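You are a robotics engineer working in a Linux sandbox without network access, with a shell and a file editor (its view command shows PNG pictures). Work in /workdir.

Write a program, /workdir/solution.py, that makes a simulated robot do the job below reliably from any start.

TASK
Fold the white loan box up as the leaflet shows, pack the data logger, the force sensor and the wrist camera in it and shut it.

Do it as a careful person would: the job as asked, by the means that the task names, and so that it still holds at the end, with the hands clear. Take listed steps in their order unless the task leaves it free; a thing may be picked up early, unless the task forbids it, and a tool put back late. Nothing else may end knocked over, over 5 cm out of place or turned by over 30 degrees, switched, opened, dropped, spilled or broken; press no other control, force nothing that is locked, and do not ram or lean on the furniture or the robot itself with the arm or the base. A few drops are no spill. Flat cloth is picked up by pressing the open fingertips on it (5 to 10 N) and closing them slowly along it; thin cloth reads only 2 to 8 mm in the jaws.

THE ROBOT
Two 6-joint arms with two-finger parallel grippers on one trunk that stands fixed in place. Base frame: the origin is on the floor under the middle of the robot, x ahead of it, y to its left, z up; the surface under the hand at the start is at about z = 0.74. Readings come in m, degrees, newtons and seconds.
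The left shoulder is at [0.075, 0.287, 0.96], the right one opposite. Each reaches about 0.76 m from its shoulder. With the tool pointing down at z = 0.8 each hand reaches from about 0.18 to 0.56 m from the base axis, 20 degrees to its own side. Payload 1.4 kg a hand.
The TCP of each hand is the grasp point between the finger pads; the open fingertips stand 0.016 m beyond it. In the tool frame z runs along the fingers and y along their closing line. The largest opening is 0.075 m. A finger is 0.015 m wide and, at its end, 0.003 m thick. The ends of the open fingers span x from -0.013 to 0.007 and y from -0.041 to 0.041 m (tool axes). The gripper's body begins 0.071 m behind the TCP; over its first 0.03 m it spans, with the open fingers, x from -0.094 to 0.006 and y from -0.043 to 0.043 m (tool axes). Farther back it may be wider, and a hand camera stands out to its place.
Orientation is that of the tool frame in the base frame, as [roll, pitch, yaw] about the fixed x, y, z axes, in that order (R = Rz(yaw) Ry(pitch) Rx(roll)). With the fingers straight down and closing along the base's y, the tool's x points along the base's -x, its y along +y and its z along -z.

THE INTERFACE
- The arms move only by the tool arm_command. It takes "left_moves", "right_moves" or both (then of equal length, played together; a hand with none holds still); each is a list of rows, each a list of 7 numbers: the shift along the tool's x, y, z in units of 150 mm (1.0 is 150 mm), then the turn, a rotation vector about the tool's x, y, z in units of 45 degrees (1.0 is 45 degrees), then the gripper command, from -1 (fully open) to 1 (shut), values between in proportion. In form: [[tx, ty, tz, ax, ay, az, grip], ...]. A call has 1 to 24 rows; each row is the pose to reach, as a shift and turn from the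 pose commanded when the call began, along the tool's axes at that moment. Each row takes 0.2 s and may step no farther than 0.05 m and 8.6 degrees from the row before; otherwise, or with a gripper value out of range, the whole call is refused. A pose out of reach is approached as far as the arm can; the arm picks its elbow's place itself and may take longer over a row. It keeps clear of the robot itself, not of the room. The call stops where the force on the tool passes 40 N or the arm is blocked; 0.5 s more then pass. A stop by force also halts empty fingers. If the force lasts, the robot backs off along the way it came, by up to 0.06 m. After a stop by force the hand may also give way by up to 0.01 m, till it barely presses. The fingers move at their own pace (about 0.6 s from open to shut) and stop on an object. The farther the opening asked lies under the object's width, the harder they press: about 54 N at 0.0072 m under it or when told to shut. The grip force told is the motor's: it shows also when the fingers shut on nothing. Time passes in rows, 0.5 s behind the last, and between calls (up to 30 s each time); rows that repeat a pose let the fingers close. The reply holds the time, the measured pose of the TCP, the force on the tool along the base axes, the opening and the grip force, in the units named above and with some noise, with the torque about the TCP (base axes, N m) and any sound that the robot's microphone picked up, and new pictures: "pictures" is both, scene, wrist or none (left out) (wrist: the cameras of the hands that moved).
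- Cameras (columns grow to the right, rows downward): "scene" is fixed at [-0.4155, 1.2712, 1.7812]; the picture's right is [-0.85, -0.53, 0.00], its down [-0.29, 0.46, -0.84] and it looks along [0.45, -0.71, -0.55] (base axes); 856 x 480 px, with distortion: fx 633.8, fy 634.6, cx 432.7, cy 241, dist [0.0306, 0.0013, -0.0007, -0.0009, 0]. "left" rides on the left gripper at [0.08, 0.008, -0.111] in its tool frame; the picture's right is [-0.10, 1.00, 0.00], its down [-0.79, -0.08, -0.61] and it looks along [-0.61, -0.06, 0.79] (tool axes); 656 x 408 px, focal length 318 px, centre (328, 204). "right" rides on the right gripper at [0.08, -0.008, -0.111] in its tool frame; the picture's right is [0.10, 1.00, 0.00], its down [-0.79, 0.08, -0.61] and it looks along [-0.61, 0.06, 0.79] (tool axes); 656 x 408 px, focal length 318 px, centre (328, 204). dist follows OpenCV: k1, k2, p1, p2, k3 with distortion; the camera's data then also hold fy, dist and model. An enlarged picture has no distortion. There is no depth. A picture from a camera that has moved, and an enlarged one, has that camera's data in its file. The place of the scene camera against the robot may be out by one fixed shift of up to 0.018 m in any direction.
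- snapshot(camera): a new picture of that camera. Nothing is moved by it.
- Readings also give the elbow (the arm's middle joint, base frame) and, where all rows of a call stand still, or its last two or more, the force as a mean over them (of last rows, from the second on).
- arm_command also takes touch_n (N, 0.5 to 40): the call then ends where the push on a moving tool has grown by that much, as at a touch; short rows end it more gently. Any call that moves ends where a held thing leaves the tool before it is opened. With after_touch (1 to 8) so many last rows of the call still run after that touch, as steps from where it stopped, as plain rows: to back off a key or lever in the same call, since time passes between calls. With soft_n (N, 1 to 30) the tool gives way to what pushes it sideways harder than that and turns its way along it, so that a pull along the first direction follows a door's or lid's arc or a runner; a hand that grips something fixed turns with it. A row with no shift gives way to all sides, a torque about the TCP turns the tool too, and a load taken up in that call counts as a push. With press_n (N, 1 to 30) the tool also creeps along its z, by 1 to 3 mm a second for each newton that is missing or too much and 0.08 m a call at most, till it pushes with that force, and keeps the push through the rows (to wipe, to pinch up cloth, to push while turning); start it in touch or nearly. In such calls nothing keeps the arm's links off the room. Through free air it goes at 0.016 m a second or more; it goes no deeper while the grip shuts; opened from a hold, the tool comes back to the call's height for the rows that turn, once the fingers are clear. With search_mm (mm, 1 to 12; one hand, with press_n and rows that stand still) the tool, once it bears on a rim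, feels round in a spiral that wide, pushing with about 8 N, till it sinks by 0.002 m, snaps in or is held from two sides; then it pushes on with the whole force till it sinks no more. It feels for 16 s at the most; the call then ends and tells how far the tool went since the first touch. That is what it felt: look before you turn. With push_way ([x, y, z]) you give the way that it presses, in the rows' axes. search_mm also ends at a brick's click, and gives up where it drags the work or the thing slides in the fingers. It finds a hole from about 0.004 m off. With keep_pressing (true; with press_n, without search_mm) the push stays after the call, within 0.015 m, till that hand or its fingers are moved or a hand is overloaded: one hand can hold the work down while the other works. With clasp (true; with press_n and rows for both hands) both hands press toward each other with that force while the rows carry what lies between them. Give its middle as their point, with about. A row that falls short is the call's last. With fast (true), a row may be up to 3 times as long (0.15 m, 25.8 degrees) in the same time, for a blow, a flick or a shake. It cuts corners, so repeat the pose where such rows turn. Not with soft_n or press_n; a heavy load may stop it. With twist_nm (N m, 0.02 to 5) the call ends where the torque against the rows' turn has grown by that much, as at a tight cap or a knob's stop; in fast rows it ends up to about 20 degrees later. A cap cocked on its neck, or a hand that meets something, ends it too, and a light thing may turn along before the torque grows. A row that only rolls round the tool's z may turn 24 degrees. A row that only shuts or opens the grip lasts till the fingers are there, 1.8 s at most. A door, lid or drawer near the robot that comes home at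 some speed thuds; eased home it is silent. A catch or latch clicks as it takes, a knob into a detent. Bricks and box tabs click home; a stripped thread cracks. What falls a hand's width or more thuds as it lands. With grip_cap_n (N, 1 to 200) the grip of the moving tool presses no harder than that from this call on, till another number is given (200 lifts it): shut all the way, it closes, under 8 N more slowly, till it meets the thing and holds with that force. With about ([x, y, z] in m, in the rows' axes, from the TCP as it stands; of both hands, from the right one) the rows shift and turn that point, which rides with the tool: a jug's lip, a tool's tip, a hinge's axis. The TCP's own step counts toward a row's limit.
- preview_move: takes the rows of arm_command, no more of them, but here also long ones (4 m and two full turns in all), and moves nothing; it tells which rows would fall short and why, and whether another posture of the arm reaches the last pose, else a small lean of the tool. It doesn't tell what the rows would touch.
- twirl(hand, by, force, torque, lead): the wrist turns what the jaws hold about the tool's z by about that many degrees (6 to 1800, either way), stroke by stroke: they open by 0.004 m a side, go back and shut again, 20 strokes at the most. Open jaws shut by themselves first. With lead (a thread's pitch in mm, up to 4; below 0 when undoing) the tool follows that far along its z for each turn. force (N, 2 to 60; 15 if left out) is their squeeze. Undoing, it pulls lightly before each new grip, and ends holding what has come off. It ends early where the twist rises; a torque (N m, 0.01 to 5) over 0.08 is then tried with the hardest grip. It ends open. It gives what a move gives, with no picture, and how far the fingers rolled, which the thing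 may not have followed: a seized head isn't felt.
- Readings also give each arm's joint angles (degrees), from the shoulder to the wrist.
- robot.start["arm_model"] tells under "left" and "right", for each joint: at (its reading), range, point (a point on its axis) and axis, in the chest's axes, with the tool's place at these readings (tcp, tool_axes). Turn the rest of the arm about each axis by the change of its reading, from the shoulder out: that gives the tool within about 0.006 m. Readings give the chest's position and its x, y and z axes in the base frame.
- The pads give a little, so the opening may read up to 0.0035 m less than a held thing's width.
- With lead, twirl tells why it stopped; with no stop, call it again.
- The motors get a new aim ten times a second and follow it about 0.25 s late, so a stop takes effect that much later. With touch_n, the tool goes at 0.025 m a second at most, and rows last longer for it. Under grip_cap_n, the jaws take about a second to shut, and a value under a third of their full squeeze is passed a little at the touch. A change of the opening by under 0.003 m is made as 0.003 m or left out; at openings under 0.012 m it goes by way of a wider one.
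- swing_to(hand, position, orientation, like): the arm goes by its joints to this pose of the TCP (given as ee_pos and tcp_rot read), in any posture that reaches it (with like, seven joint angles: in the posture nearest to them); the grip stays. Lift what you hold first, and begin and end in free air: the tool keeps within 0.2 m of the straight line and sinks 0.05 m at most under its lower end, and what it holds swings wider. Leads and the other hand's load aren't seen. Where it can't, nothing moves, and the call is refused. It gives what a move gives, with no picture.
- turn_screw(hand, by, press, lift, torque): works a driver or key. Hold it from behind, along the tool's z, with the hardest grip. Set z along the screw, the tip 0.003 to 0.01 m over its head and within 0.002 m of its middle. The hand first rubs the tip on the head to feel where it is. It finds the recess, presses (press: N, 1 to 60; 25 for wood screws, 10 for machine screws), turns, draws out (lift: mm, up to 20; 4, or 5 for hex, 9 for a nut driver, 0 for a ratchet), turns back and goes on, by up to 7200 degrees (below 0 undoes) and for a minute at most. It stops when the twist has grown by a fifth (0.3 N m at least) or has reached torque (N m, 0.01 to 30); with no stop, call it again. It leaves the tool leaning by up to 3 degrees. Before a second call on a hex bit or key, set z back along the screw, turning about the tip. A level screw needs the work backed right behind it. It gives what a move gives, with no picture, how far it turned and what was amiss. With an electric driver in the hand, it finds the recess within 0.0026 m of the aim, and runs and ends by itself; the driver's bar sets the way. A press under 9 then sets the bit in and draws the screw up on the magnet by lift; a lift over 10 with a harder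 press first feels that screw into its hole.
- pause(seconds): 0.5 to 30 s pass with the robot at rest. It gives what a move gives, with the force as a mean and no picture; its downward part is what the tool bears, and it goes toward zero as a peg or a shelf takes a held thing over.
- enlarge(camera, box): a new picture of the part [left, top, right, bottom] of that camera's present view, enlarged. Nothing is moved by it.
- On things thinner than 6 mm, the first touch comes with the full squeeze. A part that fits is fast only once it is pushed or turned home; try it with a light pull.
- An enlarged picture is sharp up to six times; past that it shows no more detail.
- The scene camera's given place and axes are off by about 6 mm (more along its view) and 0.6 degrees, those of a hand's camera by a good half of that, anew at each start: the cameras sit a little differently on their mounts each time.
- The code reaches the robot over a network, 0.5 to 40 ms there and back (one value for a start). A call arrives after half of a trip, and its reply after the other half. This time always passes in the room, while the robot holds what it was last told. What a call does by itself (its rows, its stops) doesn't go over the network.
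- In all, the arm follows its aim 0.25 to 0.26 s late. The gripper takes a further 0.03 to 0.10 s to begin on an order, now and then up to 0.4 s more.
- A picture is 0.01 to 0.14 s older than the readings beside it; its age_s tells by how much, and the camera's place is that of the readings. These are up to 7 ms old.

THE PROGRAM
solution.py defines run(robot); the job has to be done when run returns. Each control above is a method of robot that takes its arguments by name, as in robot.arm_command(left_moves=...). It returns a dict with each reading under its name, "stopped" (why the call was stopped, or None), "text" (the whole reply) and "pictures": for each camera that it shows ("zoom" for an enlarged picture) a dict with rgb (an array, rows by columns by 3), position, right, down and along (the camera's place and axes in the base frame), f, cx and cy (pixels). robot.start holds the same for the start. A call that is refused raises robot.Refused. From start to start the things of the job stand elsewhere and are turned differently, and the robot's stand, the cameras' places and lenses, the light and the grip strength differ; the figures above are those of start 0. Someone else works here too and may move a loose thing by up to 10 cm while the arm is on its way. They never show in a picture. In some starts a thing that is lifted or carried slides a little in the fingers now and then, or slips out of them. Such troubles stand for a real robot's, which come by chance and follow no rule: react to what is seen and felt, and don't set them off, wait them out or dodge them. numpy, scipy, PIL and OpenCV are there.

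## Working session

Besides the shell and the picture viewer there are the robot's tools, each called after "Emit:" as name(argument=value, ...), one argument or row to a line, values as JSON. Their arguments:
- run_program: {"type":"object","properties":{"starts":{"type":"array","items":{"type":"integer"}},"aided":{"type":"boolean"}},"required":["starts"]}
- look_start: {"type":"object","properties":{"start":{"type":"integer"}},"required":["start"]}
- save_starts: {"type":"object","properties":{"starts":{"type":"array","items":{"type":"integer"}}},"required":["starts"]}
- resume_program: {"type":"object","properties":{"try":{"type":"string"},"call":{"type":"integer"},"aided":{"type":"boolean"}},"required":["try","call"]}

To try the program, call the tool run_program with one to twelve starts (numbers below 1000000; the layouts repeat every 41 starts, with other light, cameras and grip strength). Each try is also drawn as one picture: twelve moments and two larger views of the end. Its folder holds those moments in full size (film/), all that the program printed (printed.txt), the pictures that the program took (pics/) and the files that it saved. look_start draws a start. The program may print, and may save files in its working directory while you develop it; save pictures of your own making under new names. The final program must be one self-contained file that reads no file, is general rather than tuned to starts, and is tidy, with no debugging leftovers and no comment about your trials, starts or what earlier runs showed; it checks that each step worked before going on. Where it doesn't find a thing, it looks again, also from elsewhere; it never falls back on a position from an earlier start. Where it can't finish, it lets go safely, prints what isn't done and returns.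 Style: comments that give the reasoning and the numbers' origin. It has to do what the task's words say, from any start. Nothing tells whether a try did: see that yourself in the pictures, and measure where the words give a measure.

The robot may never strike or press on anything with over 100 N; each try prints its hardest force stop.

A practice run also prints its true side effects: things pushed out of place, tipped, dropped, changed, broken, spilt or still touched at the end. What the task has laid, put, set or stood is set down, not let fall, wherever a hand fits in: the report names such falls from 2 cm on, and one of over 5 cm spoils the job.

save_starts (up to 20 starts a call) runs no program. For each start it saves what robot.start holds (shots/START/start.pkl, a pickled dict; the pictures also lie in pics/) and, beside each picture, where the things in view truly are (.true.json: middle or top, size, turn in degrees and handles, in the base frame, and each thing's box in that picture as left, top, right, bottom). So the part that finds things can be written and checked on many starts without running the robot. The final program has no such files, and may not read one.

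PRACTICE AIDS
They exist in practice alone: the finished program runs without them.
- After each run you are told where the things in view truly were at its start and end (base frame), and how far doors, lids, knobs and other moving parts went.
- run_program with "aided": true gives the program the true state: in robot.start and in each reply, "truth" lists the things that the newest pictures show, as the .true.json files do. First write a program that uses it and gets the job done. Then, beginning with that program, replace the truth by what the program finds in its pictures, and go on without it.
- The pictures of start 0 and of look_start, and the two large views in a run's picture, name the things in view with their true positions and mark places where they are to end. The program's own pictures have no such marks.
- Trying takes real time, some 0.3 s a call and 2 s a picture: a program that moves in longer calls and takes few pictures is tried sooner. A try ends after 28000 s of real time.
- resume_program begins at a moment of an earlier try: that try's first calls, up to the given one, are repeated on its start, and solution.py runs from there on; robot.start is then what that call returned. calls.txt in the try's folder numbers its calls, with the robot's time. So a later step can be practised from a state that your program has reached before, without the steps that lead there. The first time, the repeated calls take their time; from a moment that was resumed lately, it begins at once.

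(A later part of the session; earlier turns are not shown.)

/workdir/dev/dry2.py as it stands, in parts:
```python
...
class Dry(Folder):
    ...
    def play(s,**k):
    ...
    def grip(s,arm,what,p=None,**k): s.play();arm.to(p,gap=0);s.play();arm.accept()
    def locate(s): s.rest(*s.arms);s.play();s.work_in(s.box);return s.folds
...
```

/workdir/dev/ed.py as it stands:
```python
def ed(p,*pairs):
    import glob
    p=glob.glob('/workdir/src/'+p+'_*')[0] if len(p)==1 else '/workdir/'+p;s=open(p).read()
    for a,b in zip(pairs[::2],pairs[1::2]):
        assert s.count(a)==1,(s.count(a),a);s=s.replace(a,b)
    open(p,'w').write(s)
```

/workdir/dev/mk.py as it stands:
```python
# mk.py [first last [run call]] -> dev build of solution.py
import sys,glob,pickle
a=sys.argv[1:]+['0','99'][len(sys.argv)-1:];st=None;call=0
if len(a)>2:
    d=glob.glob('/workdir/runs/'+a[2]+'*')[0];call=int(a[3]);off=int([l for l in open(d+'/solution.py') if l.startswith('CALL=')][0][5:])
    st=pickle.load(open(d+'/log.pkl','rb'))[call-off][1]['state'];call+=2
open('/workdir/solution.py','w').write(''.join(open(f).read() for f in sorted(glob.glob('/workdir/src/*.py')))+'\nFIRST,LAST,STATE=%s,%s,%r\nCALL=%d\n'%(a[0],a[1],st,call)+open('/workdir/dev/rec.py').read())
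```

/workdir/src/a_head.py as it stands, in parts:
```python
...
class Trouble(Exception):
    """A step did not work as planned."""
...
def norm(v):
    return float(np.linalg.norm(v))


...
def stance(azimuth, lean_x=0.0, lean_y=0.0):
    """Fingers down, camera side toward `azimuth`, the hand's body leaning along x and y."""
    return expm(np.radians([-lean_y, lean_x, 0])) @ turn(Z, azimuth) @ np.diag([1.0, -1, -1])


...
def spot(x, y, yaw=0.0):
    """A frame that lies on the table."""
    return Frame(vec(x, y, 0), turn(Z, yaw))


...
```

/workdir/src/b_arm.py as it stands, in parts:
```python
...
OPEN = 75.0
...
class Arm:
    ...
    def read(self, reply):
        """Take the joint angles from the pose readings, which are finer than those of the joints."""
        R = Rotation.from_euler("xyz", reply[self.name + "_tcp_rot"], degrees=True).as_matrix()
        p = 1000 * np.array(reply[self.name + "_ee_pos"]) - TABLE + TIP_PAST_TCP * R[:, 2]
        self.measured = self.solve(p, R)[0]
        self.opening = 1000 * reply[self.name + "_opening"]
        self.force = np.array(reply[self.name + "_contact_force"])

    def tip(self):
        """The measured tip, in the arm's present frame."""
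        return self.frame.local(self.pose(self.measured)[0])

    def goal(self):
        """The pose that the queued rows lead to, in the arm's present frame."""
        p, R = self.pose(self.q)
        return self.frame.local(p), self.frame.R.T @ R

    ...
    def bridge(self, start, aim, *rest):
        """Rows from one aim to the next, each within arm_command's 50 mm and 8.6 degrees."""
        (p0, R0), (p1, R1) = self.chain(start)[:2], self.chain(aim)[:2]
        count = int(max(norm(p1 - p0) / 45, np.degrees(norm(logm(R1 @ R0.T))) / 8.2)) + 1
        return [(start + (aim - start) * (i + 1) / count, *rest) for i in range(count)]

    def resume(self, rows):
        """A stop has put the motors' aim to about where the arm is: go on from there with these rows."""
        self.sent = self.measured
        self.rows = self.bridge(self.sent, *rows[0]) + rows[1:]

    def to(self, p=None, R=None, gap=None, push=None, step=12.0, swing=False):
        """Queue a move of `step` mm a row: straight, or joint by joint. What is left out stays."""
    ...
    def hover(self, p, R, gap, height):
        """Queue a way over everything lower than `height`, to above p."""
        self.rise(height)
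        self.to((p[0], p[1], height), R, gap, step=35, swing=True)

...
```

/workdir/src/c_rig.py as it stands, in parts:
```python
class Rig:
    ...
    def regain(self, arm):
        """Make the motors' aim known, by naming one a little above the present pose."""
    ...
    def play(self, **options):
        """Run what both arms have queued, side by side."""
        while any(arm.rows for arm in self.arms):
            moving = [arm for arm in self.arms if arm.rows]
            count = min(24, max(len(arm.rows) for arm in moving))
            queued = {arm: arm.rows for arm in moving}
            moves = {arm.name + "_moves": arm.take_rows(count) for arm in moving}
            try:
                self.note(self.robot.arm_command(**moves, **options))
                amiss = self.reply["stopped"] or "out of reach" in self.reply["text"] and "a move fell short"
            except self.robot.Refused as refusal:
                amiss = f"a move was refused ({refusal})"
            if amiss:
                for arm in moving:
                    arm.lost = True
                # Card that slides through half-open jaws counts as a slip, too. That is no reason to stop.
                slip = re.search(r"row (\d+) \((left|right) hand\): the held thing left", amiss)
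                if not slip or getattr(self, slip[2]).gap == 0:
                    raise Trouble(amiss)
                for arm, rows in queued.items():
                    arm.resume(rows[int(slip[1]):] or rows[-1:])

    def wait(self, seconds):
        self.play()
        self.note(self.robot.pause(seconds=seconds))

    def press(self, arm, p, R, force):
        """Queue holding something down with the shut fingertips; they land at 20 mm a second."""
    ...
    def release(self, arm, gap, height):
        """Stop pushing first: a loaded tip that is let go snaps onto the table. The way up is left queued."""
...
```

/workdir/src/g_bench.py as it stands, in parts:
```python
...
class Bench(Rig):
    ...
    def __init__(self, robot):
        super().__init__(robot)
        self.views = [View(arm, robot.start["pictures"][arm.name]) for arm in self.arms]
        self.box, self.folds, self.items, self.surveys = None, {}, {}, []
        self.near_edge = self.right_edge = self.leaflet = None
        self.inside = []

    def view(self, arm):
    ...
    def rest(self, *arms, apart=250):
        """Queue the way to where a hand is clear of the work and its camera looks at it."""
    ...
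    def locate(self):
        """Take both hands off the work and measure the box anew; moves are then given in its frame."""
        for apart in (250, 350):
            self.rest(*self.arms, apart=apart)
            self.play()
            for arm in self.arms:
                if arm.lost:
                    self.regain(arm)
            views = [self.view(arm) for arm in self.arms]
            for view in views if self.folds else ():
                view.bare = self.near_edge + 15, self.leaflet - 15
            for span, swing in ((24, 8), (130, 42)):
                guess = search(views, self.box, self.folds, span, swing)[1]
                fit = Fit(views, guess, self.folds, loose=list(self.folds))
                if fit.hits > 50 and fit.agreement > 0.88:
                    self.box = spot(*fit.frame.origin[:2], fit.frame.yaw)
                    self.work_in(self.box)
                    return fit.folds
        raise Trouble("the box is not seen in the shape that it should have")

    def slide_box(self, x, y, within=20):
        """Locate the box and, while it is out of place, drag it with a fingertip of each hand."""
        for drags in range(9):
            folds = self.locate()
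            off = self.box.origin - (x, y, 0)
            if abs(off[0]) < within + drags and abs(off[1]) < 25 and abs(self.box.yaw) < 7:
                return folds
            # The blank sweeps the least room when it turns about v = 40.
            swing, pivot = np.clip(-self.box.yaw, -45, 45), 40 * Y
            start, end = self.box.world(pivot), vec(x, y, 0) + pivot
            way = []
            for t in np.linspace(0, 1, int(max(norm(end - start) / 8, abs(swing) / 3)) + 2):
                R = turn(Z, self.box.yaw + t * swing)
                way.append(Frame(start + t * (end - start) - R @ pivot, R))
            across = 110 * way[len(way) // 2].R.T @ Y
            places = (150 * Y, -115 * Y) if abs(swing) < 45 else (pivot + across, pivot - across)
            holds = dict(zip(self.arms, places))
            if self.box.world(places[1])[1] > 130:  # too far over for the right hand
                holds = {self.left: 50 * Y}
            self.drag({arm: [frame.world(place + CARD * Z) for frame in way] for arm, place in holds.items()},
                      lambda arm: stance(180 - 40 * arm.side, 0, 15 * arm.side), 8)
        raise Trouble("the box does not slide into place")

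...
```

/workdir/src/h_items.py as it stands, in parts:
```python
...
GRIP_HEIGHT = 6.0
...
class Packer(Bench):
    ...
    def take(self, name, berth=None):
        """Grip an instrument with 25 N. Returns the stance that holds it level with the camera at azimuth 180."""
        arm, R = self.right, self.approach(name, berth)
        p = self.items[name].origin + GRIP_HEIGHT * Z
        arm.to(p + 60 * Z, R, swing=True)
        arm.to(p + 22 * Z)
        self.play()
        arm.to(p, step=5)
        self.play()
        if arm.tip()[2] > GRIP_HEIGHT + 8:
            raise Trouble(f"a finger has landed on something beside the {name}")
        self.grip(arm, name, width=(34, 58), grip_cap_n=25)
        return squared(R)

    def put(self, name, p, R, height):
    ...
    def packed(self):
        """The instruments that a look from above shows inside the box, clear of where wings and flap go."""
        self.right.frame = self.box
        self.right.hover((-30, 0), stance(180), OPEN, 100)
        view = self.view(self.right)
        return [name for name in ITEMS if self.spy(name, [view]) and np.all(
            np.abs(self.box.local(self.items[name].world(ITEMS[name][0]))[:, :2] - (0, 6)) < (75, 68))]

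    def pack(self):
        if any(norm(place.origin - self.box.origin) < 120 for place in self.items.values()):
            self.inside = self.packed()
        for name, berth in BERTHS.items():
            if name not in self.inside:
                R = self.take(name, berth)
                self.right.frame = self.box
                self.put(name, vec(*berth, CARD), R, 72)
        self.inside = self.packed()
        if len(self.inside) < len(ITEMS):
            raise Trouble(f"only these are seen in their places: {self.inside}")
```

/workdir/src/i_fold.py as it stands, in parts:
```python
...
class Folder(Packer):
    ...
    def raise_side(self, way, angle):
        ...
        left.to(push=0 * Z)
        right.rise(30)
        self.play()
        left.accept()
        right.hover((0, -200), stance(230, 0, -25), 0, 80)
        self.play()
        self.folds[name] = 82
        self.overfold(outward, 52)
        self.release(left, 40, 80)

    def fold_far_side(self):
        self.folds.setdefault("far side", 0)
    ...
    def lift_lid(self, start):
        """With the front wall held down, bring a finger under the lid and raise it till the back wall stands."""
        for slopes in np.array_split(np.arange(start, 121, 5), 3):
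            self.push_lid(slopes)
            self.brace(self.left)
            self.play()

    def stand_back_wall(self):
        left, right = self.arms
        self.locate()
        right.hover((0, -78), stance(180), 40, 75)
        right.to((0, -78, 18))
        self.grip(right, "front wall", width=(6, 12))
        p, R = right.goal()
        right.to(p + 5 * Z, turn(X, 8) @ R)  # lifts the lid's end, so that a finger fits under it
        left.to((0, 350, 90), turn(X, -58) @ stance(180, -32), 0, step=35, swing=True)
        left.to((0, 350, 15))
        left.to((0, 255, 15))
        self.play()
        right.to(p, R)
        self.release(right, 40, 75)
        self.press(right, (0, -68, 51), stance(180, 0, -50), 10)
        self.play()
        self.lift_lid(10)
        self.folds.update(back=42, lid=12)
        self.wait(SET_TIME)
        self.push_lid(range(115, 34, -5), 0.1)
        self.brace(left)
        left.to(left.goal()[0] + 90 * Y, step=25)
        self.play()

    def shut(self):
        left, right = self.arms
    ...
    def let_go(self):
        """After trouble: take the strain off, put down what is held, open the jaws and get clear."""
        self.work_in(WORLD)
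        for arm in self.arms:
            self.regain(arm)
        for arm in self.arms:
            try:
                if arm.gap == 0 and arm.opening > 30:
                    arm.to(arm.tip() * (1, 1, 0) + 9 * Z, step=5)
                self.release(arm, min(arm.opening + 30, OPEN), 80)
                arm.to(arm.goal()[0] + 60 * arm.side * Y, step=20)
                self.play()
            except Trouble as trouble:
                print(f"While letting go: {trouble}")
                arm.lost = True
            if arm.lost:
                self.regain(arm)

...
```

Emit:
run_program(
  starts=[23,7,4],
  aided=true,
)

```text
start 23: the program ran to its end; ended at 944 s after 558 calls; force stops 0; side effects: wrist camera was let fall 3 cm into its place; picture: runs/064_start23/film.png
truly, at the start (base frame, m): white loan box middle [0.402, 0.118, 0.741], turned 7.0 degrees; data logger middle [0.292, -0.13, 0.75], turned -66.0 degrees; white loan box inside top [0.402, 0.12, 0.743], turned 7.0 degrees; force sensor middle [0.478, -0.267, 0.75], turned 37.0 degrees; wrist camera middle [0.465, -0.187, 0.75], turned -157.0 degrees; white loan box inner wall middle [0.421, -0.042, 0.741], turned to 0.0 degrees (shut 90.0, open 0.0); white loan box left side middle [0.292, 0.105, 0.741], turned to 0.0 degrees (shut 90.0, open 0.0); white loan box wall top middle [0.418, -0.015, 0.741], turned to -0.0 degrees (shut 90.0, open 0.0); white loan box left front ear middle [0.304, -0.001, 0.741], turned to -0.0 degrees (shut 90.0, open 0.0); white loan box left back ear middle [0.28, 0.21, 0.741], turned to 0.0 degrees (shut 90.0, open 0.0); white loan box front wall middle [0.415, 0.013, 0.741], turned to -0.0 degrees (shut 90.0, open 0.0);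 white loan box back wall middle [0.39, 0.224, 0.741], turned to -0.0 degrees (shut 90.0, open 0.0); white loan box left lid wing middle [0.278, 0.315, 0.741], turned to 0.0 degrees (shut 90.0, open 0.0); white loan box right front ear middle [0.525, 0.024, 0.741], turned to -0.0 degrees (shut 90.0, open 0.0); white loan box lid middle [0.378, 0.324, 0.741], turned to 0.0 degrees (shut 90.0, open 0.0); white loan box right side middle [0.513, 0.131, 0.741], turned to 0.0 degrees (shut 90.0, open 0.0)
truly, at the end (base frame, m): white loan box middle [0.33, 0.063, 0.751], turned -2.0 degrees; data logger middle [0.302, 0.171, 0.753], turned 178.0 degrees; white loan box inside top [0.33, 0.065, 0.752], turned -2.0 degrees; force sensor middle [0.3, -0.428, 0.75], turned 41.0 degrees; wrist camera middle [0.324, -0.039, 0.75], turned 178.0 degrees; white loan box lid flap middle [0.341, 0.342, 0.81], turned to 59.0 degrees (shut 90.0, open 0.0); white loan box wall top middle [0.327, -0.009, 0.81], turned to 82.7 degrees (shut 90.0, open 0.0); white loan box front wall middle [0.326, -0.015, 0.785], turned to 89.5 degrees (shut 90.0, open 0.0); white loan box inner wall middle [0.327, -0.008, 0.786], turned to 96.4 degrees (shut 90.0, open 0.0); white loan box lid middle [0.338, 0.265, 0.766], turned to 18.6 degrees (shut 90.0, open 0.0); white loan box right lid wing middle [0.421, 0.259, 0.785], turned to 86.1 degrees (shut 90.0, open 0.0); white loan box left lid wing middle [0.249, 0.266, 0.784], turned to 69.9 degrees (shut 90.0, open 0.0); white loan box left side middle [0.243, 0.069, 0.776], turned to 89.0 degrees (shut 90.0, open 0.0); white loan box right side middle [0.417, 0.062, 0.776], turned to 89.0 degrees (shut 90.0, open 0.0); white loan box left back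 ear middle [0.273, 0.147, 0.766], turned to 86.4 degrees (shut 90.0, open 0.0); white loan box right back ear middle [0.392, 0.144, 0.766], turned to 84.4 degrees (shut 90.0, open 0.0)
truly, parts that move: white loan box inner wall turns from 90 (shut) to 0 (open) degrees: 0 at the start, 0 to 109.1 on the way, 96.4 at the end; white loan box left side turns from 90 (shut) to 0 (open) degrees: 0 at the start, 0 to 138.3 on the way, 89 at the end; white loan box wall top turns from 90 (shut) to 0 (open) degrees: -0 at the start, -0 to 96.1 on the way, 82.7 at the end; white loan box left front ear turns from 90 (shut) to 0 (open) degrees: -0 at the start, -5.3 to 146 on the way, 89.6 at the end; white loan box left back ear turns from 90 (shut) to 0 (open) degrees: 0 at the start, -5.5 to 144.5 on the way, 86.4 at the end; white loan box front wall turns from 90 (shut) to 0 (open) degrees: -0 at the start, -2.4 to 90.6 on the way, 89.5 at the end; white loan box back wall turns from 90 (shut) to 0 (open) degrees: -0 at the start, -4.9 to 23.8 on the way, 6.8 at the end; white loan box left lid wing turns from 90 (shut) to 0 (open) degrees: 0 at the start, 0 to 123.6 on the way, 69.9 at the end
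Could not fold the wings: the far wing is not in the jaws, which read 0.0 mm
Could not pack the instruments: the force sensor is not in the jaws, which read 0.0 mm
Could not pack the instruments: the data logger is not seen
Could not pack the instruments: the data logger is not seen
While letting go: the left hand cannot reach [360. 520. 115.]
Could not pack the instruments: the data logger is not seen
While letting go: the left hand cannot reach [359. 518. 120.]
Not done: pack the instruments, shut the box

start 7: the program ran to its end; ended at 974 s after 591 calls; force stops 0; side effects: wrist camera was let fall 4 cm into its place; picture: runs/064_start7/film.png
truly, at the start (base frame, m): white loan box middle [0.417, 0.23, 0.741], turned 22.0 degrees; data logger middle [0.548, -0.026, 0.75], turned -18.0 degrees; white loan box inside top [0.416, 0.231, 0.743], turned 22.0 degrees; force sensor middle [0.464, -0.225, 0.75], turned -74.0 degrees; wrist camera middle [0.409, -0.051, 0.75], turned 137.0 degrees; white loan box left side middle [0.314, 0.188, 0.741], turned to 0.0 degrees (shut 90.0, open 0.0); white loan box left back ear middle [0.274, 0.286, 0.741], turned to 0.0 degrees (shut 90.0, open 0.0); white loan box left front ear middle [0.355, 0.088, 0.741], turned to -0.0 degrees (shut 90.0, open 0.0); white loan box back wall middle [0.377, 0.328, 0.741], turned to -0.0 degrees (shut 90.0, open 0.0); white loan box front wall middle [0.457, 0.131, 0.741], turned to -0.0 degrees (shut 90.0, open 0.0); white loan box wall top middle [0.468, 0.105, 0.741], turned to -0.0 degrees (shut 90.0, open 0.0); white loan box inner wall middle [0.478, 0.08, 0.741], turned to -0.0 degrees (shut 90.0, open 0.0); white loan box right side middle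 [0.52, 0.272, 0.741], turned to -0.0 degrees (shut 90.0, open 0.0); white loan box left lid wing middle [0.244, 0.387, 0.741], turned to 0.0 degrees (shut 90.0, open 0.0); white loan box lid middle [0.339, 0.422, 0.741], turned to -0.0 degrees (shut 90.0, open 0.0); white loan box right back ear middle [0.48, 0.37, 0.741], turned to 0.0 degrees (shut 90.0, open 0.0)
truly, at the end (base frame, m): white loan box middle [0.305, 0.095, 0.747], turned -6.0 degrees; data logger middle [0.302, 0.203, 0.753], turned -6.0 degrees; white loan box inside top [0.305, 0.097, 0.748], turned -6.0 degrees; force sensor middle [0.413, 0.009, 0.75], turned -78.0 degrees; wrist camera middle [0.333, -0.018, 0.75], turned 92.0 degrees; white loan box lid flap middle [0.334, 0.375, 0.81], turned to 54.3 degrees (shut 90.0, open 0.0); white loan box wall top middle [0.297, 0.02, 0.801], turned to 85.3 degrees (shut 90.0, open 0.0); white loan box lid middle [0.326, 0.297, 0.766], turned to 18.7 degrees (shut 90.0, open 0.0); white loan box right lid wing middle [0.408, 0.285, 0.785], turned to 86.1 degrees (shut 90.0, open 0.0); white loan box front wall middle [0.297, 0.015, 0.777], turned to 89.4 degrees (shut 90.0, open 0.0); white loan box inner wall middle [0.298, 0.022, 0.777], turned to 93.8 degrees (shut 90.0, open 0.0); white loan box left lid wing middle [0.238, 0.303, 0.784], turned to 70.2 degrees (shut 90.0, open 0.0); white loan box right side middle [0.392, 0.088, 0.772], turned to 89.1 degrees (shut 90.0, open 0.0); white loan box left side middle [0.219, 0.105, 0.772], turned to 89.0 degrees (shut 90.0, open 0.0); white loan box back wall middle [0.316, 0.2, 0.741], turned to 3.9 degrees (shut 90.0, open 0.0); white loan box right back ear middle [0.373, 0.171, 0.766],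 turned to 84.3 degrees (shut 90.0, open 0.0)
truly, parts that move: white loan box left side turns from 90 (shut) to 0 (open) degrees: 0 at the start, -0.1 to 137.4 on the way, 89 at the end; white loan box left back ear turns from 90 (shut) to 0 (open) degrees: 0 at the start, -4.1 to 144.8 on the way, 85.4 at the end; white loan box left front ear turns from 90 (shut) to 0 (open) degrees: -0 at the start, -4 to 145.8 on the way, 89.6 at the end; white loan box back wall turns from 90 (shut) to 0 (open) degrees: -0 at the start, -4.3 to 23.1 on the way, 3.9 at the end; white loan box front wall turns from 90 (shut) to 0 (open) degrees: -0 at the start, -3.2 to 90.6 on the way, 89.4 at the end; white loan box wall top turns from 90 (shut) to 0 (open) degrees: -0 at the start, -0.1 to 97.1 on the way, 85.3 at the end; white loan box inner wall turns from 90 (shut) to 0 (open) degrees: -0 at the start, -0 to 107 on the way, 93.8 at the end; white loan box right side turns from 90 (shut) to 0 (open) degrees: -0 at the start, -0 to 140.2 on the way, 89.1 at the end
Could not fold the wings: the far wing is not in the jaws, which read 0.0 mm
Could not pack the instruments: only these are seen in their places: ['wrist camera']
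Could not pack the instruments: the data logger is not seen
Could not pack the instruments: the data logger is not seen
While letting go: the left hand cannot reach [369. 517. 113.]
Could not pack the instruments: the data logger is not seen
While letting go: the left hand cannot reach [369. 515. 118.]
Not done: pack the instruments, shut the box

start 4: the program ran to its end; ended at 629 s after 399 calls; force stops 0; side effects: none; picture: runs/064_start4/film.png
truly, at the start (base frame, m): white loan box middle [0.369, 0.035, 0.741], turned 4.0 degrees; data logger middle [0.492, -0.329, 0.75], turned -32.0 degrees; white loan box inside top [0.369, 0.036, 0.743], turned 4.0 degrees; force sensor middle [0.393, -0.226, 0.75], turned -33.0 degrees; wrist camera middle [0.626, -0.217, 0.75], turned 170.0 degrees; white loan box back wall middle [0.362, 0.141, 0.741], turned to -0.0 degrees (shut 90.0, open 0.0); white loan box left side middle [0.258, 0.028, 0.741], turned to 0.0 degrees (shut 90.0, open 0.0); white loan box left back ear middle [0.252, 0.133, 0.741], turned to 0.0 degrees (shut 90.0, open 0.0); white loan box front wall middle [0.376, -0.071, 0.741], turned to -0.0 degrees (shut 90.0, open 0.0); white loan box right side middle [0.48, 0.042, 0.741], turned to 0.0 degrees (shut 90.0, open 0.0); white loan box left front ear middle [0.265, -0.079, 0.741], turned to -0.0 degrees (shut 90.0, open 0.0); white loan box right back ear middle [0.473, 0.147, 0.741], turned to 0.0 degrees (shut 90.0, open 0.0); white loan box lid middle [0.356, 0.242, 0.741], turned to 0.0 degrees (shut 90.0, open 0.0); white loan box wall top middle [0.377, -0.099, 0.741], turned to -0.0 degrees (shut 90.0, open 0.0); white loan box left lid wing middle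 [0.255, 0.238, 0.741], turned to 0.0 degrees (shut 90.0, open 0.0); white loan box inner wall middle [0.379, -0.127, 0.741], turned to 0.0 degrees (shut 90.0, open 0.0)
truly, at the end (base frame, m): white loan box middle [0.382, 0.091, 0.742], turned 0.0 degrees; data logger middle [0.492, -0.329, 0.75], turned -32.0 degrees; white loan box inside top [0.382, 0.093, 0.743], turned 0.0 degrees; force sensor middle [0.299, -0.318, 0.75], turned -44.0 degrees; wrist camera middle [0.395, -0.316, 0.75], turned -179.0 degrees; white loan box lid flap middle [0.384, 0.395, 0.742], turned to 0.1 degrees (shut 90.0, open 0.0); white loan box left lid wing middle [0.283, 0.302, 0.742], turned to 1.3 degrees (shut 90.0, open 0.0); white loan box lid middle [0.384, 0.298, 0.741], turned to 0.2 degrees (shut 90.0, open 0.0); white loan box right lid wing middle [0.484, 0.301, 0.742], turned to 1.2 degrees (shut 90.0, open 0.0); white loan box left back ear middle [0.32, 0.172, 0.77], turned to 84.7 degrees (shut 90.0, open 0.0); white loan box back wall middle [0.383, 0.197, 0.742], turned to -0.3 degrees (shut 90.0, open 0.0); white loan box right back ear middle [0.446, 0.174, 0.77], turned to 79.5 degrees (shut 90.0, open 0.0); white loan box inner wall middle [0.381, -0.029, 0.782], turned to 56.5 degrees (shut 90.0, open 0.0); white loan box wall top middle [0.381, -0.039, 0.758], turned to 47.3 degrees (shut 90.0, open 0.0); white loan box front wall middle [0.381, -0.014, 0.748], turned to 16.1 degrees (shut 90.0, open 0.0); white loan box left front ear middle [0.32, 0.007, 0.77], turned to 77.7 degrees (shut 90.0, open 0.0)
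truly, parts that move: white loan box back wall turns from 90 (shut) to 0 (open) degrees: -0 at the start, -5 to 11.4 on the way, -0.3 at the end; white loan box left side turns from 90 (shut) to 0 (open) degrees: 0 at the start, 0 to 139.2 on the way, 82.2 at the end; white loan box left back ear turns from 90 (shut) to 0 (open) degrees: 0 at the start, -6.8 to 144.5 on the way, 84.7 at the end; white loan box front wall turns from 90 (shut) to 0 (open) degrees: -0 at the start, -2.8 to 90.6 on the way, 16.1 at the end; white loan box right side turns from 90 (shut) to 0 (open) degrees: 0 at the start, 0 to 139 on the way, 82 at the end; white loan box left front ear turns from 90 (shut) to 0 (open) degrees: -0 at the start, -6.7 to 145.3 on the way, 77.7 at the end; white loan box right back ear turns from 90 (shut) to 0 (open) degrees: 0 at the start, -6.7 to 144.2 on the way, 79.5 at the end; white loan box lid turns from 90 (shut) to 0 (open) degrees: 0 at the start, -0.5 to 12.1 on the way, 0.2 at the end
Could not roll the front wall: a move fell short
Could not seat its tabs: the box is not seen in the shape that it should have
Could not seat its tabs: the box is not seen in the shape that it should have
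Could not seat its tabs: the box is not seen in the shape that it should have
Could not seat its tabs: the box is not seen in the shape that it should have
Not done: seat its tabs, fold the wings, fold the flap, stand the back wall up, pack the instruments, shut the box
```

```bash
cd /workdir
cat > dev/tr.sh <<'E'
# tr.sh run pattern count [skip-regex]
f=/workdir/runs/$1/trace.txt; n=$(grep -n -- "$2" $f | head -1 | cut -d: -f1); tail -n +$n $f | head -$3 | grep -v -- "${4:-zzzz}" | sed 's/ t[0-9]* [a-z_]*\// /' | cut -c1-${W:-200}
E
chmod +x dev/tr.sh; dev/tr.sh 064_start23 fold_front/release 135 "view"; W=420 dev/tr.sh 064_start4 "STOP" 4
```

```text
307 release l[92 51 28] e[4 4 7] F[0 1 -4] o2.2 r[4 -69 24] e[4 9 7] F[1 0 2] o15.5 |[10 10 4] 1/2 fw=89 iw=87 lfe=90 ls=88 rs=88 wt=80
308 release l[103 46 46] e[15 -1 25] F[0 0 -2] o40.0 |[9 8 2] 1/0 iw=109 wt=70
309 click_tabs l[-56 256 217] e[10 6 17] F[1 0 1] o75.0 |[9 8 3] 1/1 bw=-1 wt=72
310 click_tabs r[6 -64 20] e[3 29 -1] F[-1 -3 8] o10.9 |[13 20 3] 2/1 bw=1 iw=100 wt=81 HEARD click, click
311 release r[5 -65 24] e[2 28 2] F[0 -1 5] o10.9 |[12 19 4] 1/2
312 release r[7 -85 21] e[3 7 0] F[-1 -1 1] o25.1 |[13 3 1] 1/0
313 t545 work r[0 -81 23] e[-4 -6 -4] F[2 2 -1] o49.9 |[12 1 2] 1/0
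314 locate l[-57 255 217] e[9 5 17] F[1 0 1] o75.0 r[-47 -250 199] e[-1 -1 -1] F[0 0 1] o75.0 |[12 1 2] 1/0
315 regain |[12 1 2] 1/0
   fit 329 1.00 [371.  43.  -0.] -2 ns=94 nfe=86
320 press_front r[-6 -76 45] e[-6 0 -6] F[1 2 26] o0.0 |[7 5 2] 1/0 iw=94 wt=85
321 locate l[-62 260 216] e[8 5 16] F[1 1 0] o75.0 r[-56 -250 200] e[-3 -5 0] F[1 0 0] o75.0 |[7 5 2] 1/0
   fit 329 0.99 [371.  43.   0.] -2 fs=87 ns=95
326 grip r[-4 -80 16] e[-4 -2 -2] F[1 0 1] o40.0 |[7 5 2] 1/0
327 grip r[-2 -78 16] e[-2 0 -2] F[1 0 4] o8.7 |[7 3 2] 1/0
329 pinch_up l[-47 227 233] e[9 5 25] F[1 0 1] o75.0 r[41 -78 94] e[12 0 -8] F[-2 -1 0] o8.7 |[42 4 80] 1/37 bw=-2
330 grip l[-45 220 165] e[12 -2 22] F[0 1 1] o75.0 |[30 1 84] 1/39 l=-1
331 grip l[-39 220 165] e[7 -2 19] F[-4 -1 -1] o1.9 |[36 -2 85] -1/40 l=-5 llw=31
333 release l[-70 221 37] e[12 -1 13] F[-2 1 0] o1.9 r[1 -81 17] e[4 -2 1] F[1 -2 2] o8.7 |[15 0 4] -1/1 l=-2 llw=87
334 release r[-1 -78 17] e[1 0 1] F[1 -1 2] o39.7 |[32 -2 6] 0/3 llw=81
335 pinch_up r[4 -76 77] e[7 3 2] F[0 0 -1] o39.7 |[32 -2 6] 0/3
336 overfold l[13 210 41] e[40 -7 17] F[-3 0 0] o1.9 |[75 -13 13] -1/4 l=-4 lf=2 llw=124
337 overfold |[72 -14 18] -2/5
338 release l[-37 211 62] e[22 -7 22] F[2 1 0] o1.9 |[57 -9 21] 0/10 llw=70
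339 release l[-32 210 64] e[27 -8 24] F[2 1 -1] o40.0 |[60 -10 2] 0/0 l=0
340 t596 work l[-30 212 106] e[29 -6 26] F[-1 -2 -1] o40.0 |[60 -10 2] 0/0
341 locate l[-22 344 219] e[16 4 19] F[0 0 0] o74.7 r[-33 -162 202] e[5 -2 2] F[0 1 -2] o75.0 |[60 -10 2] 0/0
   fit 326 0.95 [399. -53.   1.] -0 ns=94 nfe=87 fbe=82 top=71 nw=80
346 grip r[-2 -79 17] e[-2 -1 -1] F[0 0 0] o40.0 |[9 3 2] 0/0 bw=0
347 grip r[-1 -79 17] e[-1 -1 -1] F[0 -1 1] o8.7 |[9 2 2] 0/0 iw=96
349 pinch_up l[80 228 257] e[7 6 38] F[-3 -2 -1] o74.7 r[2 -84 81] e[-11 -5 -9] F[1 2 -1] o8.7 |[22 -2 70] 2/51
350 grip l[99 222 193] e[14 0 39] F[0 0 1] o74.7 |[29 -3 74] 2/53
351 grip l[87 222 194] e[14 0 39] F[3 0 0] o0.0 |[29 -3 74] 2/53
353 release l[96 227 222] e[8 4 29] F[1 0 -1] o75.0 |[29 -3 74] 2/53
354 pinch_up l[95 227 239] e[7 4 39] F[-1 0 -2] o75.0 r[4 -76 18] e[6 3 1] F[-2 0 2] o8.7 |[13 6 3] 0/1
##### Could not fold the wings: the far wing is not in the jaws, which read 0.0 mm
355 regain |[8 4 2] 1/0
356 regain |[8 3 2] 1/0
357 release l[463 236 243] e[-1 -1 -4] F[-1 -1 -1] o75.0 |[7 3 2] 1/0
358 let_go l[465 300 245] e[0 3 -2] F[-4 0 -2] o75.0 |[7 3 2] 1/0
359 release r[367 -70 19] e[-2 -2 -6] F[-1 -1 0] o38.7 |[7 3 2] 1/0
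360 let_go r[369 -130 78] e[0 -2 -2] F[2 2 0] o38.7 |[7 3 2] 1/0
361 locate l[307 299 198] e[-3 -1 -2] F[1 2 1] o75.0 r[307 -201 201] e[-3 -1 1] F[1 1 1] o75.0 |[7 3 2] 1/0
   fit 294 0.98 [369.   7.   1.] 1 ns=92 front=93 nw=84
366 grip r[-3 -79 16] e[-3 -1 -2] F[0 0 0] o40.0 |[8 6 2] -0/0
367 grip r[-2 -78 15] e[-2 0 -3] F[1 -2 4] o8.7 |[7 3 2] -0/0
369 pinch_up l[72 223 216] e[-1 1 -2] F[-4 1 -1] o75.0 r[6 -82 82] e[-8 -4 -7] F[1 1 -1] o8.7 |[25 -1 71] 2/52
370 grip l[83 222 153] e[-2 0 -2] F[0 1 1] o75.0 |[28 -1 72] 2/53
371 grip l[71 221 155] e[-2 -1 1] F[4 2 0] o2.2 |[29 -2 73] 2/53 rlw=35
373 release l[78 227 22] e[-4 5 -3] F[2 1 7] o1.9 r[-1 -80 16] e[1 -2 0] F[-4 -1 2] o8.7 |[5 3 2] 2/0 rlw=88
374 release r[-2 -79 15] e[0 -1 0] F[-2 -1 0] o39.7 |[5 3 2] 2/0
375 pinch_up r[1 -77 75] e[2 1 0] F[0 0 0] o39.7 |[5 3 2] 2/0
376 overfold l[59 227 11] e[-2 0 -1] F[-1 0 4] o2.2 |[5 3 2] 1/0 rlw=146
377 overfold |[5 3 2] 1/0
378 release l[85 227 23] e[8 0 1] F[-2 0 1] o1.9 |[14 3 1] 2/0 rlw=90
379 release l[78 227 22] e[0 0 1] F[-2 0 0] o40.0 |[9 2 2] 2/0 rlw=86
380 t665 work l[82 228 80] e[4 1 0] F[0 0 -1] o40.0 |[9 2 2] 2/0
381 locate l[-62 290 199] e[-2 0 -1] F[1 -1 1] o75.0 r[-65 -211 199] e[-5 -1 -1] F[1 0 2] o75.0 |[9 2 2] 2/0
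   fit 305 0.97 [373.   8.   0.] 3 ns=94 fbe=83 front=92 fw=78
386 grip r[-3 -78 16] e[-3 0 -2] F[0 -1 0] o40.0 |[7 4 2] -1/0
387 grip r[-2 -78 15] e[-2 0 -3] F[1 0 4] o8.7 |[6 3 2] 0/0
389 pinch_up l[-36 282 219] e[-1 2 -2] F[-2 -2 -1] o75.0 r[-3 -89 19] e[0 -4 -2] F[2 1 -2] o8.7 |[4 -8 37] 0/24
390 grip l[-39 267 157] e[-4 -1 -1] F[0 1 0] o75.0 |[4 -8 37] 1/24
391 grip l[-37 258 164] e[-2 -1 -1] F[2 2 0] o2.2 |[3 -8 37] 1/24 l=2 lf=30
393 release l[-39 280 22] e[-4 -4 -2] F[1 0 2] o1.9 r[-6 -80 15] e[-4 -2 1] F[-3 -2 0] o8.7 |[1 1 2] 1/0 lf=87
394 release r[-5 -80 14] e[-3 -2 -1] F[-2 -1 1] o39.7 |[1 1 2] 1/0 wt=83
395 pinch_up r[-1 -79 74] e[2 -1 -1] F[-1 0 -2] o39.7 |[1 2 2] 1/0
396 overfold l[-38 270 20] e[1 -5 -1] F[-2 1 1] o1.9 |[-1 -4 2] 0/0 l=0 lf=102
397 overfold |[0 -4 2] 0/0
398 release l[-38 282 22] e[1 2 0] F[1 0 -1] o1.9 |[3 4 2] 1/0 lf=89
399 release l[-39 279 22] e[0 -1 0] F[2 0 -1] o59.5 |[3 0 2] 1/0 lf=59
400 t700 work l[-32 279 80] e[7 -1 0] F[0 -1 0] o59.5 |[3 0 2] 1/0
401 locate l[-65 280 201] e[0 0 1] F[0 -2 0] o74.4 r[-67 -221 198] e[-2 -1 -2] F[1 0 1] o74.4 |[3 0 2] 1/0
   fit 281 0.96 [371.  15.   0.] 2 ns=93 fbe=83 front=91 nw=82 fw=77 flap=55
406 grip r[-4 -80 16] e[-4 -2 -2] F[-1 1 1] o39.4 |[7 4 2] -1/0
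407 grip r[-2 -79 15] e[-2 -1 -3] F[0 0 4] o8.7 |[6 2 2] -0/0
409 stand_back_wall l[-5 277 13] e F[0 1 -2] o0.0 r[-2 -83 18] e[0 -4 -2] F[2 2 -1] o8.7 |[4 1 12] 1/7
410 stand_back_wall l[-4 255 12] e[-4 0 -3] F[1 2 -2] o0.0 |[6 -3 11] 1/7
411 release r[-2 -81 16] e[-1 -2 1] F[-2 -2 1] o8.7 |[6 0 2] 1/1 l=5
412 release r[-2 -80 15] e[-1 -2 0] F[-1 -1 1] o39.7 |[7 -12 4] 1/2 l=2
413 stand_back_wall r[-6 -71 38] e[-6 -3 -12] F[-1 0 11] o0.0 |[4 -13 3] 1/1
414 lift_lid l[1 213 118] e[1 0 3] F[0 1 -2] o0.0 r[-6 -71 38] e[-6 -3 -12] F[-1 -2 10] o0.0 |[3 -14 5] 1/3 l=14
415 lift_lid l[-4 112 140] e[-4 -4 10] F[-2 3 4] o10.2 r[-9 -80 20] e[-9 -12 -30] F[0 -1 6] o0.0 |[8 -84 1] 3/0 l=52
416 lift_lid l[-6 73 70] e[-6 -2 -1] F[-2 1 1] o74.7 r[-9 -80 21] e[-9 -12 -29] F[-1 -2 6] o0.0 |[8 -84 1] 3/0 bw=24 l=57
417 stand_back_wall |[8 -84 2] 3/0
418 stand_back_wall l[3 255 91] e F[0 -1 1] o0.0 r[-8 -82 20] e[-8 -14 -30] F[0 -2 8] o0.0 |[8 -84 1] 3/0 bw=10
419 stand_back_wall l[2 321 90] e[2 2 -3] F[-2 -1 0] o0.0 |[8 -84 1] 3/0
423 take r[279 -321 27] e[-4 2 -1] F[-1 -1 1] o75.0 |[8 -84 1] 3/0
424 take r[282 -321 5] e[-1 1 -1] F[0 0 1] o75.0 |[8 -84 1] 3/0
425 grip r[282 -322 4] e[-1 1 -2] F[-2 0 2] o43.7 |[8 -84 1] 3/0
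427 put r[-35 30 68] e[-3 0 -4] F[-3 -4 -1] o43.7 |[8 -84 1] 3/0
428 put r[-37 30 8] e[-5 0 0] F[-1 -1 3] o43.7 |[8 -83 12] 3/7 bw=7 l=21 lbe=90
429 release r[-38 30 9] e[-6 0 1] F[-2 -3 2] o43.7 |[8 -83 12] 3/7
430 release r[-37 32 7] e[-5 2 -1] F[-1 -2 3] o55.8 |[8 -83 11] 3/6 l=17 lbe=96
431 put r[-34 32 79] e[-2 2 -1] F[-1 1 -1] o55.8 |[8 -83 11] 3/6 lbe=85
435 take r[381 -322 27] e[-2 0 -1] F[0 1 1] o73.8 |[8 -83 11] 3/6
436 take r[381 -322 5] e[-2 0 -1] F[-1 -1 2] o73.8 |[8 -83 11] 3/6
437 grip r[381 -322 5] e[-2 0 -1] F[1 -1 3] o41.5 |[8 -83 11] 3/6
439 put r[-47 -38 70] e[-5 -9 -2] F[-3 -4 0] o41.5 |[-40 62 11] -5/7 l=19 lf=90
440 put r[-50 -41 46] e[-8 -12 38] F[1 -5 22] o41.5 |[-42 65 1] -5/0 lf=93
441 release r[-50 -41 46] e[-8 -12 38] F[0 -5 21] o41.5 |[-42 65 1] -5/0
442 release r[-50 -42 46] e[-8 -13 38] F[1 -6 22] o53.0 |[-42 70 1] -6/0 lf=98
443 put r[-40 -33 80] e[2 -4 0] F[1 0 0] o53.6 |[-39 58 12] -5/7 lf=84
447 take r[332 -402 27] e[-4 0 -1] F[0 0 1] o74.7 |[-41 51 11] -5/7
448 take r[333 -402 6] e[-2 0 0] F[0 0 1] o74.7 |[-41 51 11] -5/7
449 grip r[333 -402 4] e[-2 0 -2] F[1 -1 0] o0.0 |[-41 51 11] -5/7
##### Could not pack the instruments: the force sensor is not in the jaws, which read 0.0 mm
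451 regain |[-41 50 11] -5/7
452 regain |[-41 50 11] -5/7 lf=72
453 release l[357 335 93] e[-1 -1 -6] F[0 1 -1] o30.1 |[-40 49 11] -4/7 l=13
454 let_go l[361 398 99] e[2 1 0] F[-1 -3 0] o30.1 |[-40 49 11] -4/7 l=19 lf=59
455 release r[330 -402 6] e[-3 1 -6] F[1 -1 -1] o30.1 |[-40 49 11] -4/7
456 let_go r[331 -462 79] e[-2 1 -1] F[-2 1 1] o30.1 |[-40 49 11] -4/7
##### Could not pack the instruments: the data logger is not seen
485 regain |[-40 49 11] -4/7
486 regain |[-40 49 11] -4/7
487 release l[358 397 102] e[-1 -1 -6] F[-1 0 -1] o60.1 |[-40 49 11] -4/7
488 let_go l[362 460 107] e[3 2 -1] F[-2 -3 0] o60.1 |[-40 49 11] -4/7
489 release r[298 -29 193] e[-1 -1 -3] F[-2 -2 -1] o75.0 |[-40 49 11] -4/7
490 let_go r[296 -89 195] e[-3 0 -1] F[2 2 0] o75.0 |[-40 49 11] -4/7
286 fold_front r[-1 -66 23] e[-1 6 6] F[-1 -1 3] o27.0 |[7 4 2] 0/0 iw=51 lfe=92 wt=96 STOP stopped in row 5 (right hand): the held thing left the tool; the commanded pose is now the measured one[]
287 fold_front r[-2 -65 21] e[-2 7 4] F[-1 -2 8] o27.0 |[7 4 1] 0/0
288 release l[93 54 26] e[5 6 5] F[0 0 -6] o2.1 r[5 -69 25] e[5 9 8] F[2 0 3] o15.0 |[13 8 4] 1/2 fw=89 iw=87 lfe=90 ls=88 wt=80
289 release l[108 46 45] e[20 -2 25] F[1 0 -1] o40.1 |[13 8 4] 1/1 iw=89
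```

```bash
cd /workdir; dev/tr.sh 064_start7 stand_back_wall/grip 14 view; ls runs/064_start23/film runs/064_start7/film; sed -n 412,418p runs/064_start23/calls.txt; W=600 dev/tr.sh 064_start4 "STOP" 7 | tail -3; cat dev/e20.py | cut -c1-240 | head -40
```

```text
431 grip r[-4 -79 17] e[-4 -1 -1] F[0 1 1] o40.0 |[5 1 2] -1/0
432 grip r[-2 -78 16] e[-2 0 -2] F[0 -1 4] o8.6 |[5 -1 2] -1/0
434 stand_back_wall l[-3 278 13] e F[-1 1 -2] o0.0 r[-3 -82 18] e[-1 -4 -3] F[3 2 -1] o8.6 |[2 -2 11] 0/7
435 stand_back_wall l[-4 255 12] e[-4 0 -3] F[1 2 -2] o0.0 |[3 -5 11] 0/7
436 release r[-1 -80 17] e[1 -2 0] F[-2 -2 2] o8.6 |[5 -3 2] 0/1 l=5
437 release r[-2 -79 16] e[0 -1 0] F[-1 -2 0] o39.6 |[5 -16 4] 0/2 l=2 wt=83
438 stand_back_wall r[-6 -71 38] e[-6 -3 -12] F[-1 1 11] o0.0 |[1 -17 3] 0/1
439 lift_lid l[0 212 117] e[0 0 2] F[0 3 -1] o0.0 r[-6 -80 22] e[-6 -12 -28] F[0 -1 5] o0.0 |[-2 -55 28] 4/19 iw=94 l=0 wt=85
440 lift_lid l[-3 113 139] e[-3 -3 9] F[-1 3 5] o10.0 r[-6 -81 17] e[-6 -13 -33] F[-1 -1 5] o0.0 |[-5 -86 1] 8/0 l=52
441 lift_lid l[-8 74 69] e[-8 -1 -2] F[-3 1 1] o74.6 r[-6 -81 17] e[-6 -13 -33] F[0 -1 5] o0.0 |[-5 -87 2] 8/0 bw=23 l=58
442 stand_back_wall |[-5 -87 2] 8/0
443 stand_back_wall l[4 254 92] e F[0 -2 1] o0.0 r[-6 -82 17] e[-6 -14 -33] F[0 1 4] o0.0 |[-4 -86 2] 7/0 bw=9
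444 stand_back_wall l[3 322 92] e[3 3 -1] F[-1 -2 0] o0.0 |[-4 -86 2] 7/0
runs/064_start23/film:
00_0s.png
01_34s.png
02_71s.png
03_111s.png
04_156s.png
05_218s.png
06_311s.png
07_438s.png
08_601s.png
09_703s.png
10_825s.png
11_944s.png

runs/064_start7/film:
00_0s.png
01_33s.png
02_69s.png
03_105s.png
04_152s.png
05_223s.png
06_351s.png
07_487s.png
08_633s.png
09_743s.png
10_869s.png
11_974s.png
412 719.5 s arm_command
413 724.5 s arm_command
414 728.0 s arm_command
415 731.5 s arm_command
416 733.4 s arm_command
417 741.0 s pause
418 746.3 s arm_command
290 click_tabs l[121 42 88] e[181 -193 -112] F[0 -1 1] o40.1 |[13 8 4] 1/1 wt=78 STOP None['left hand out of reach, approached as far as the arm can: row 2 (row 2: the arm would meet the other arm; short by 0.004 m and 0.0 degrees)']
##### Could not roll the front wall: a move fell short
291 regain |[13 8 4] 1/1 iw=91
def main(b,L,R):
    def tell(t,*a):
        b.upd(b.robot.snapshot(camera='right'));b.zoom((0,30,70),130);b.say(t,*a)
    above(R,(0,-68,0),stance(180,0,-50),0,80);R.to((0,-68,50),step=4);R.to(push=-10*Z)
    def U(T,s): return vec(81.5,1.5)+49.2*vec(*cs(min(90,T*.77)))+s*vec(*cs(T))+3*vec(*cs(T-90))
    def go(T,s,g,lam,F=2.5): L.to(vec(0,*(U(T,s)+g/2*vec(*cs(-lam)))),turn(X,-lam)@stance(180,np.interp(T,(20,120),(-28,-10))),g,F*vec(0,*cs(T+90)),step=14)
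    def two(T,F=3): d=vec(85,36)-U(T,58);go(T,58,min(norm(d),75),np.degrees(np.arctan2(-d[1],d[0])),F)
    L.to((0,320,110),turn(X,-58)@stance(180,-32),0);L.to((0,310,15));L.to((0,255,15));b.play();b.say('under',L,R)
    for T in range(20,121,5):
        go(T,np.interp(T,(55,110),(125,58)),np.interp(T,(80,120),(0,75)),58,np.interp(T,(20,110),(.5,3)))
        if T in(60,90,120):brace(b,L);b.play()
    for T in range(130,151,5): two(T)
    b.play();tell('T150',L)
    R.to(push=0*Z);R.to((0,-72,58));R.to((0,-125,62));R.to((0,-125,125));b.play()
    def P(T,f,out=2,r=26): return vec(0,*(vec(81.5,50.7)+153.3*vec(*cs(T))+r*vec(*cs(T+f))+out*vec(*cs(T+f-90))))
    f0=b.T.get('lid flap',{'now':53})['now'];R.to(P(148,f0,20));R.to(P(148,f0),step=5);b.play();tell('at flap',R)
    for f in np.linspace(f0,125,7): T=148+7*(f-f0)/(125-f0);R.to(P(T,f),push=-4*vec(0,*cs(T)),step=5)
    b.play();tell('folded',R,L)
    for T in(158,161,164,167,170): R.to(P(T,125-(T-155)*.3),step=20);two(T)
    b.play();tell('entered',R,L)
    two(172,5);b.play();R.to(push=0*Z);R.to(here(R)[0]+(0,-30,3),step=6);b.play();tell('off',R,L);b.need('lid flap',88)
    for T in(176,180):two(T,6)
    b.play();tell('down',L);b.need('lid flap',85)
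    R.to((0,-100,90));R.to((0,-58,85),stance(180,0,-35));R.to((0,-58,54),step=4);R.to(push=-6*Z);b.play();tell('pressed',R);R.to(push=-18*Z);b.play();b.say('pressed',R);b.wait(8)
    L.to(push=0*Z);L.to(here(L)[0]+(0,15,10));L.to(here(L)[0]+(0,80,60));b.play();rise(R,80);R.to((0,-150,130));b.play();tell('free');b.wait(10);tell('later');b.wait(30);tell('later')
```

```bash
cd /workdir; python3 - <<'E'
exec(open('dev/ed.py').read())
ed('b','''        self.sent = self.measured
        self.rows = self.bridge(self.sent, *rows[0]) + rows[1:]
''','''        self.sent, rows = self.measured, rows or [(self.aim, self.gap, self.q)]
        self.rows = self.bridge(self.sent, *rows[0]) + rows[1:]
''')
ed('c','queued = {arm: arm.rows for arm in moving}','queued = {arm: arm.rows for arm in self.arms}',
'''                for arm in moving:
                    arm.lost = True
''','''                self.left.lost = self.right.lost = True
''','arm.resume(rows[int(slip[1]):] or rows[-1:])','arm.resume(rows[int(slip[1]):])')
ed('g','''                if arm.lost:
                    self.regain(arm)
            views''','''                if arm.lost or norm(arm.tip() - arm.goal()[0]) > 10:
                    self.regain(arm)
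            views''','        self.inside = []\n','        self.inside, self.taken_from = [], None\n')
ed('h','''        self.grip(arm, name, width=(34, 58), grip_cap_n=25)
''','''        self.grip(arm, name, width=(34, 58), grip_cap_n=25)
        self.taken_from = p, R
''','''        self.play()
        self.items[name] = spot(*arm.frame''','''        self.play()
        if arm.tip()[2] > p[2] + GRIP_HEIGHT + 10:
            raise Trouble(f"the {name} has come down on something")
        self.items[name] = spot(*arm.frame''',
'''            if name not in self.inside:
                R = self.take''','''            if name not in self.inside:
                self.locate()
                R = self.take''',
'''        self.right.frame = self.box
        self.right.hover((-30, 0)''','''        self.locate()
        self.right.hover((-30, 0)''')
ed('i','''        self.release(left, 40, 80)
        self.rest(left)
''','''        self.release(left, 40, 0)
        left.to(left.goal()[0] + (0, 30, 60))
        self.rest(left)
''',
'''        """With the front wall held down, bring a finger under the lid and raise it till the back wall stands."""
        for slopes in np.array_split(np.arange(start, 121, 5), 3):''','''        """With the front wall held, bring a finger under the lid and raise it till the back wall stands."""
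        for slopes in np.array_split(np.arange(start, 126, 5), 3):''',
'''        right.to(p, R)
        self.release(right, 40, 75)
        self.press(right, (0, -68, 51), stance(180, 0, -50), 10)
        self.play()
        self.lift_lid(10)
        self.folds.update(back=42, lid=12)
''','''        right.to(p, R)
        right.to(push=-8 * Z)
        self.play()
        self.lift_lid(10)
        self.folds.update(back=50, lid=15)
''','''        left.to(left.goal()[0] + 90 * Y, step=25)
        self.play()
''','''        left.to(left.goal()[0] + 90 * Y, step=25)
        self.play()
        self.release(right, 40, 75)
''',
'''                if arm.gap == 0 and arm.opening > 30:
                    arm.to(arm.tip() * (1, 1, 0) + 9 * Z, step=5)
                self.release(arm, min(arm.opening + 30, OPEN), 80)
                arm.to(arm.goal()[0] + 60 * arm.side * Y, step=20)
''','''                if arm is self.right and arm.gap == 0 and arm.opening > 30 and self.taken_from:
                    arm.hover(*self.taken_from, 0, 75)
                    arm.to(self.taken_from[0], step=5)
                self.release(arm, min(arm.opening + 30, OPEN), 80)
                if abs(arm.goal()[0][1] - 50) < 250:
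                    arm.to(arm.goal()[0] + 60 * arm.side * Y, step=20)
''','put down what is held','put back what is held')
E
python3 dev/dry2.py 220,600,0,0,0 330,720,0,0,0; python3 dev/mk.py
```

```text
220,600,0,0,0
330,720,0,0,0
time 531.2999999999998
```

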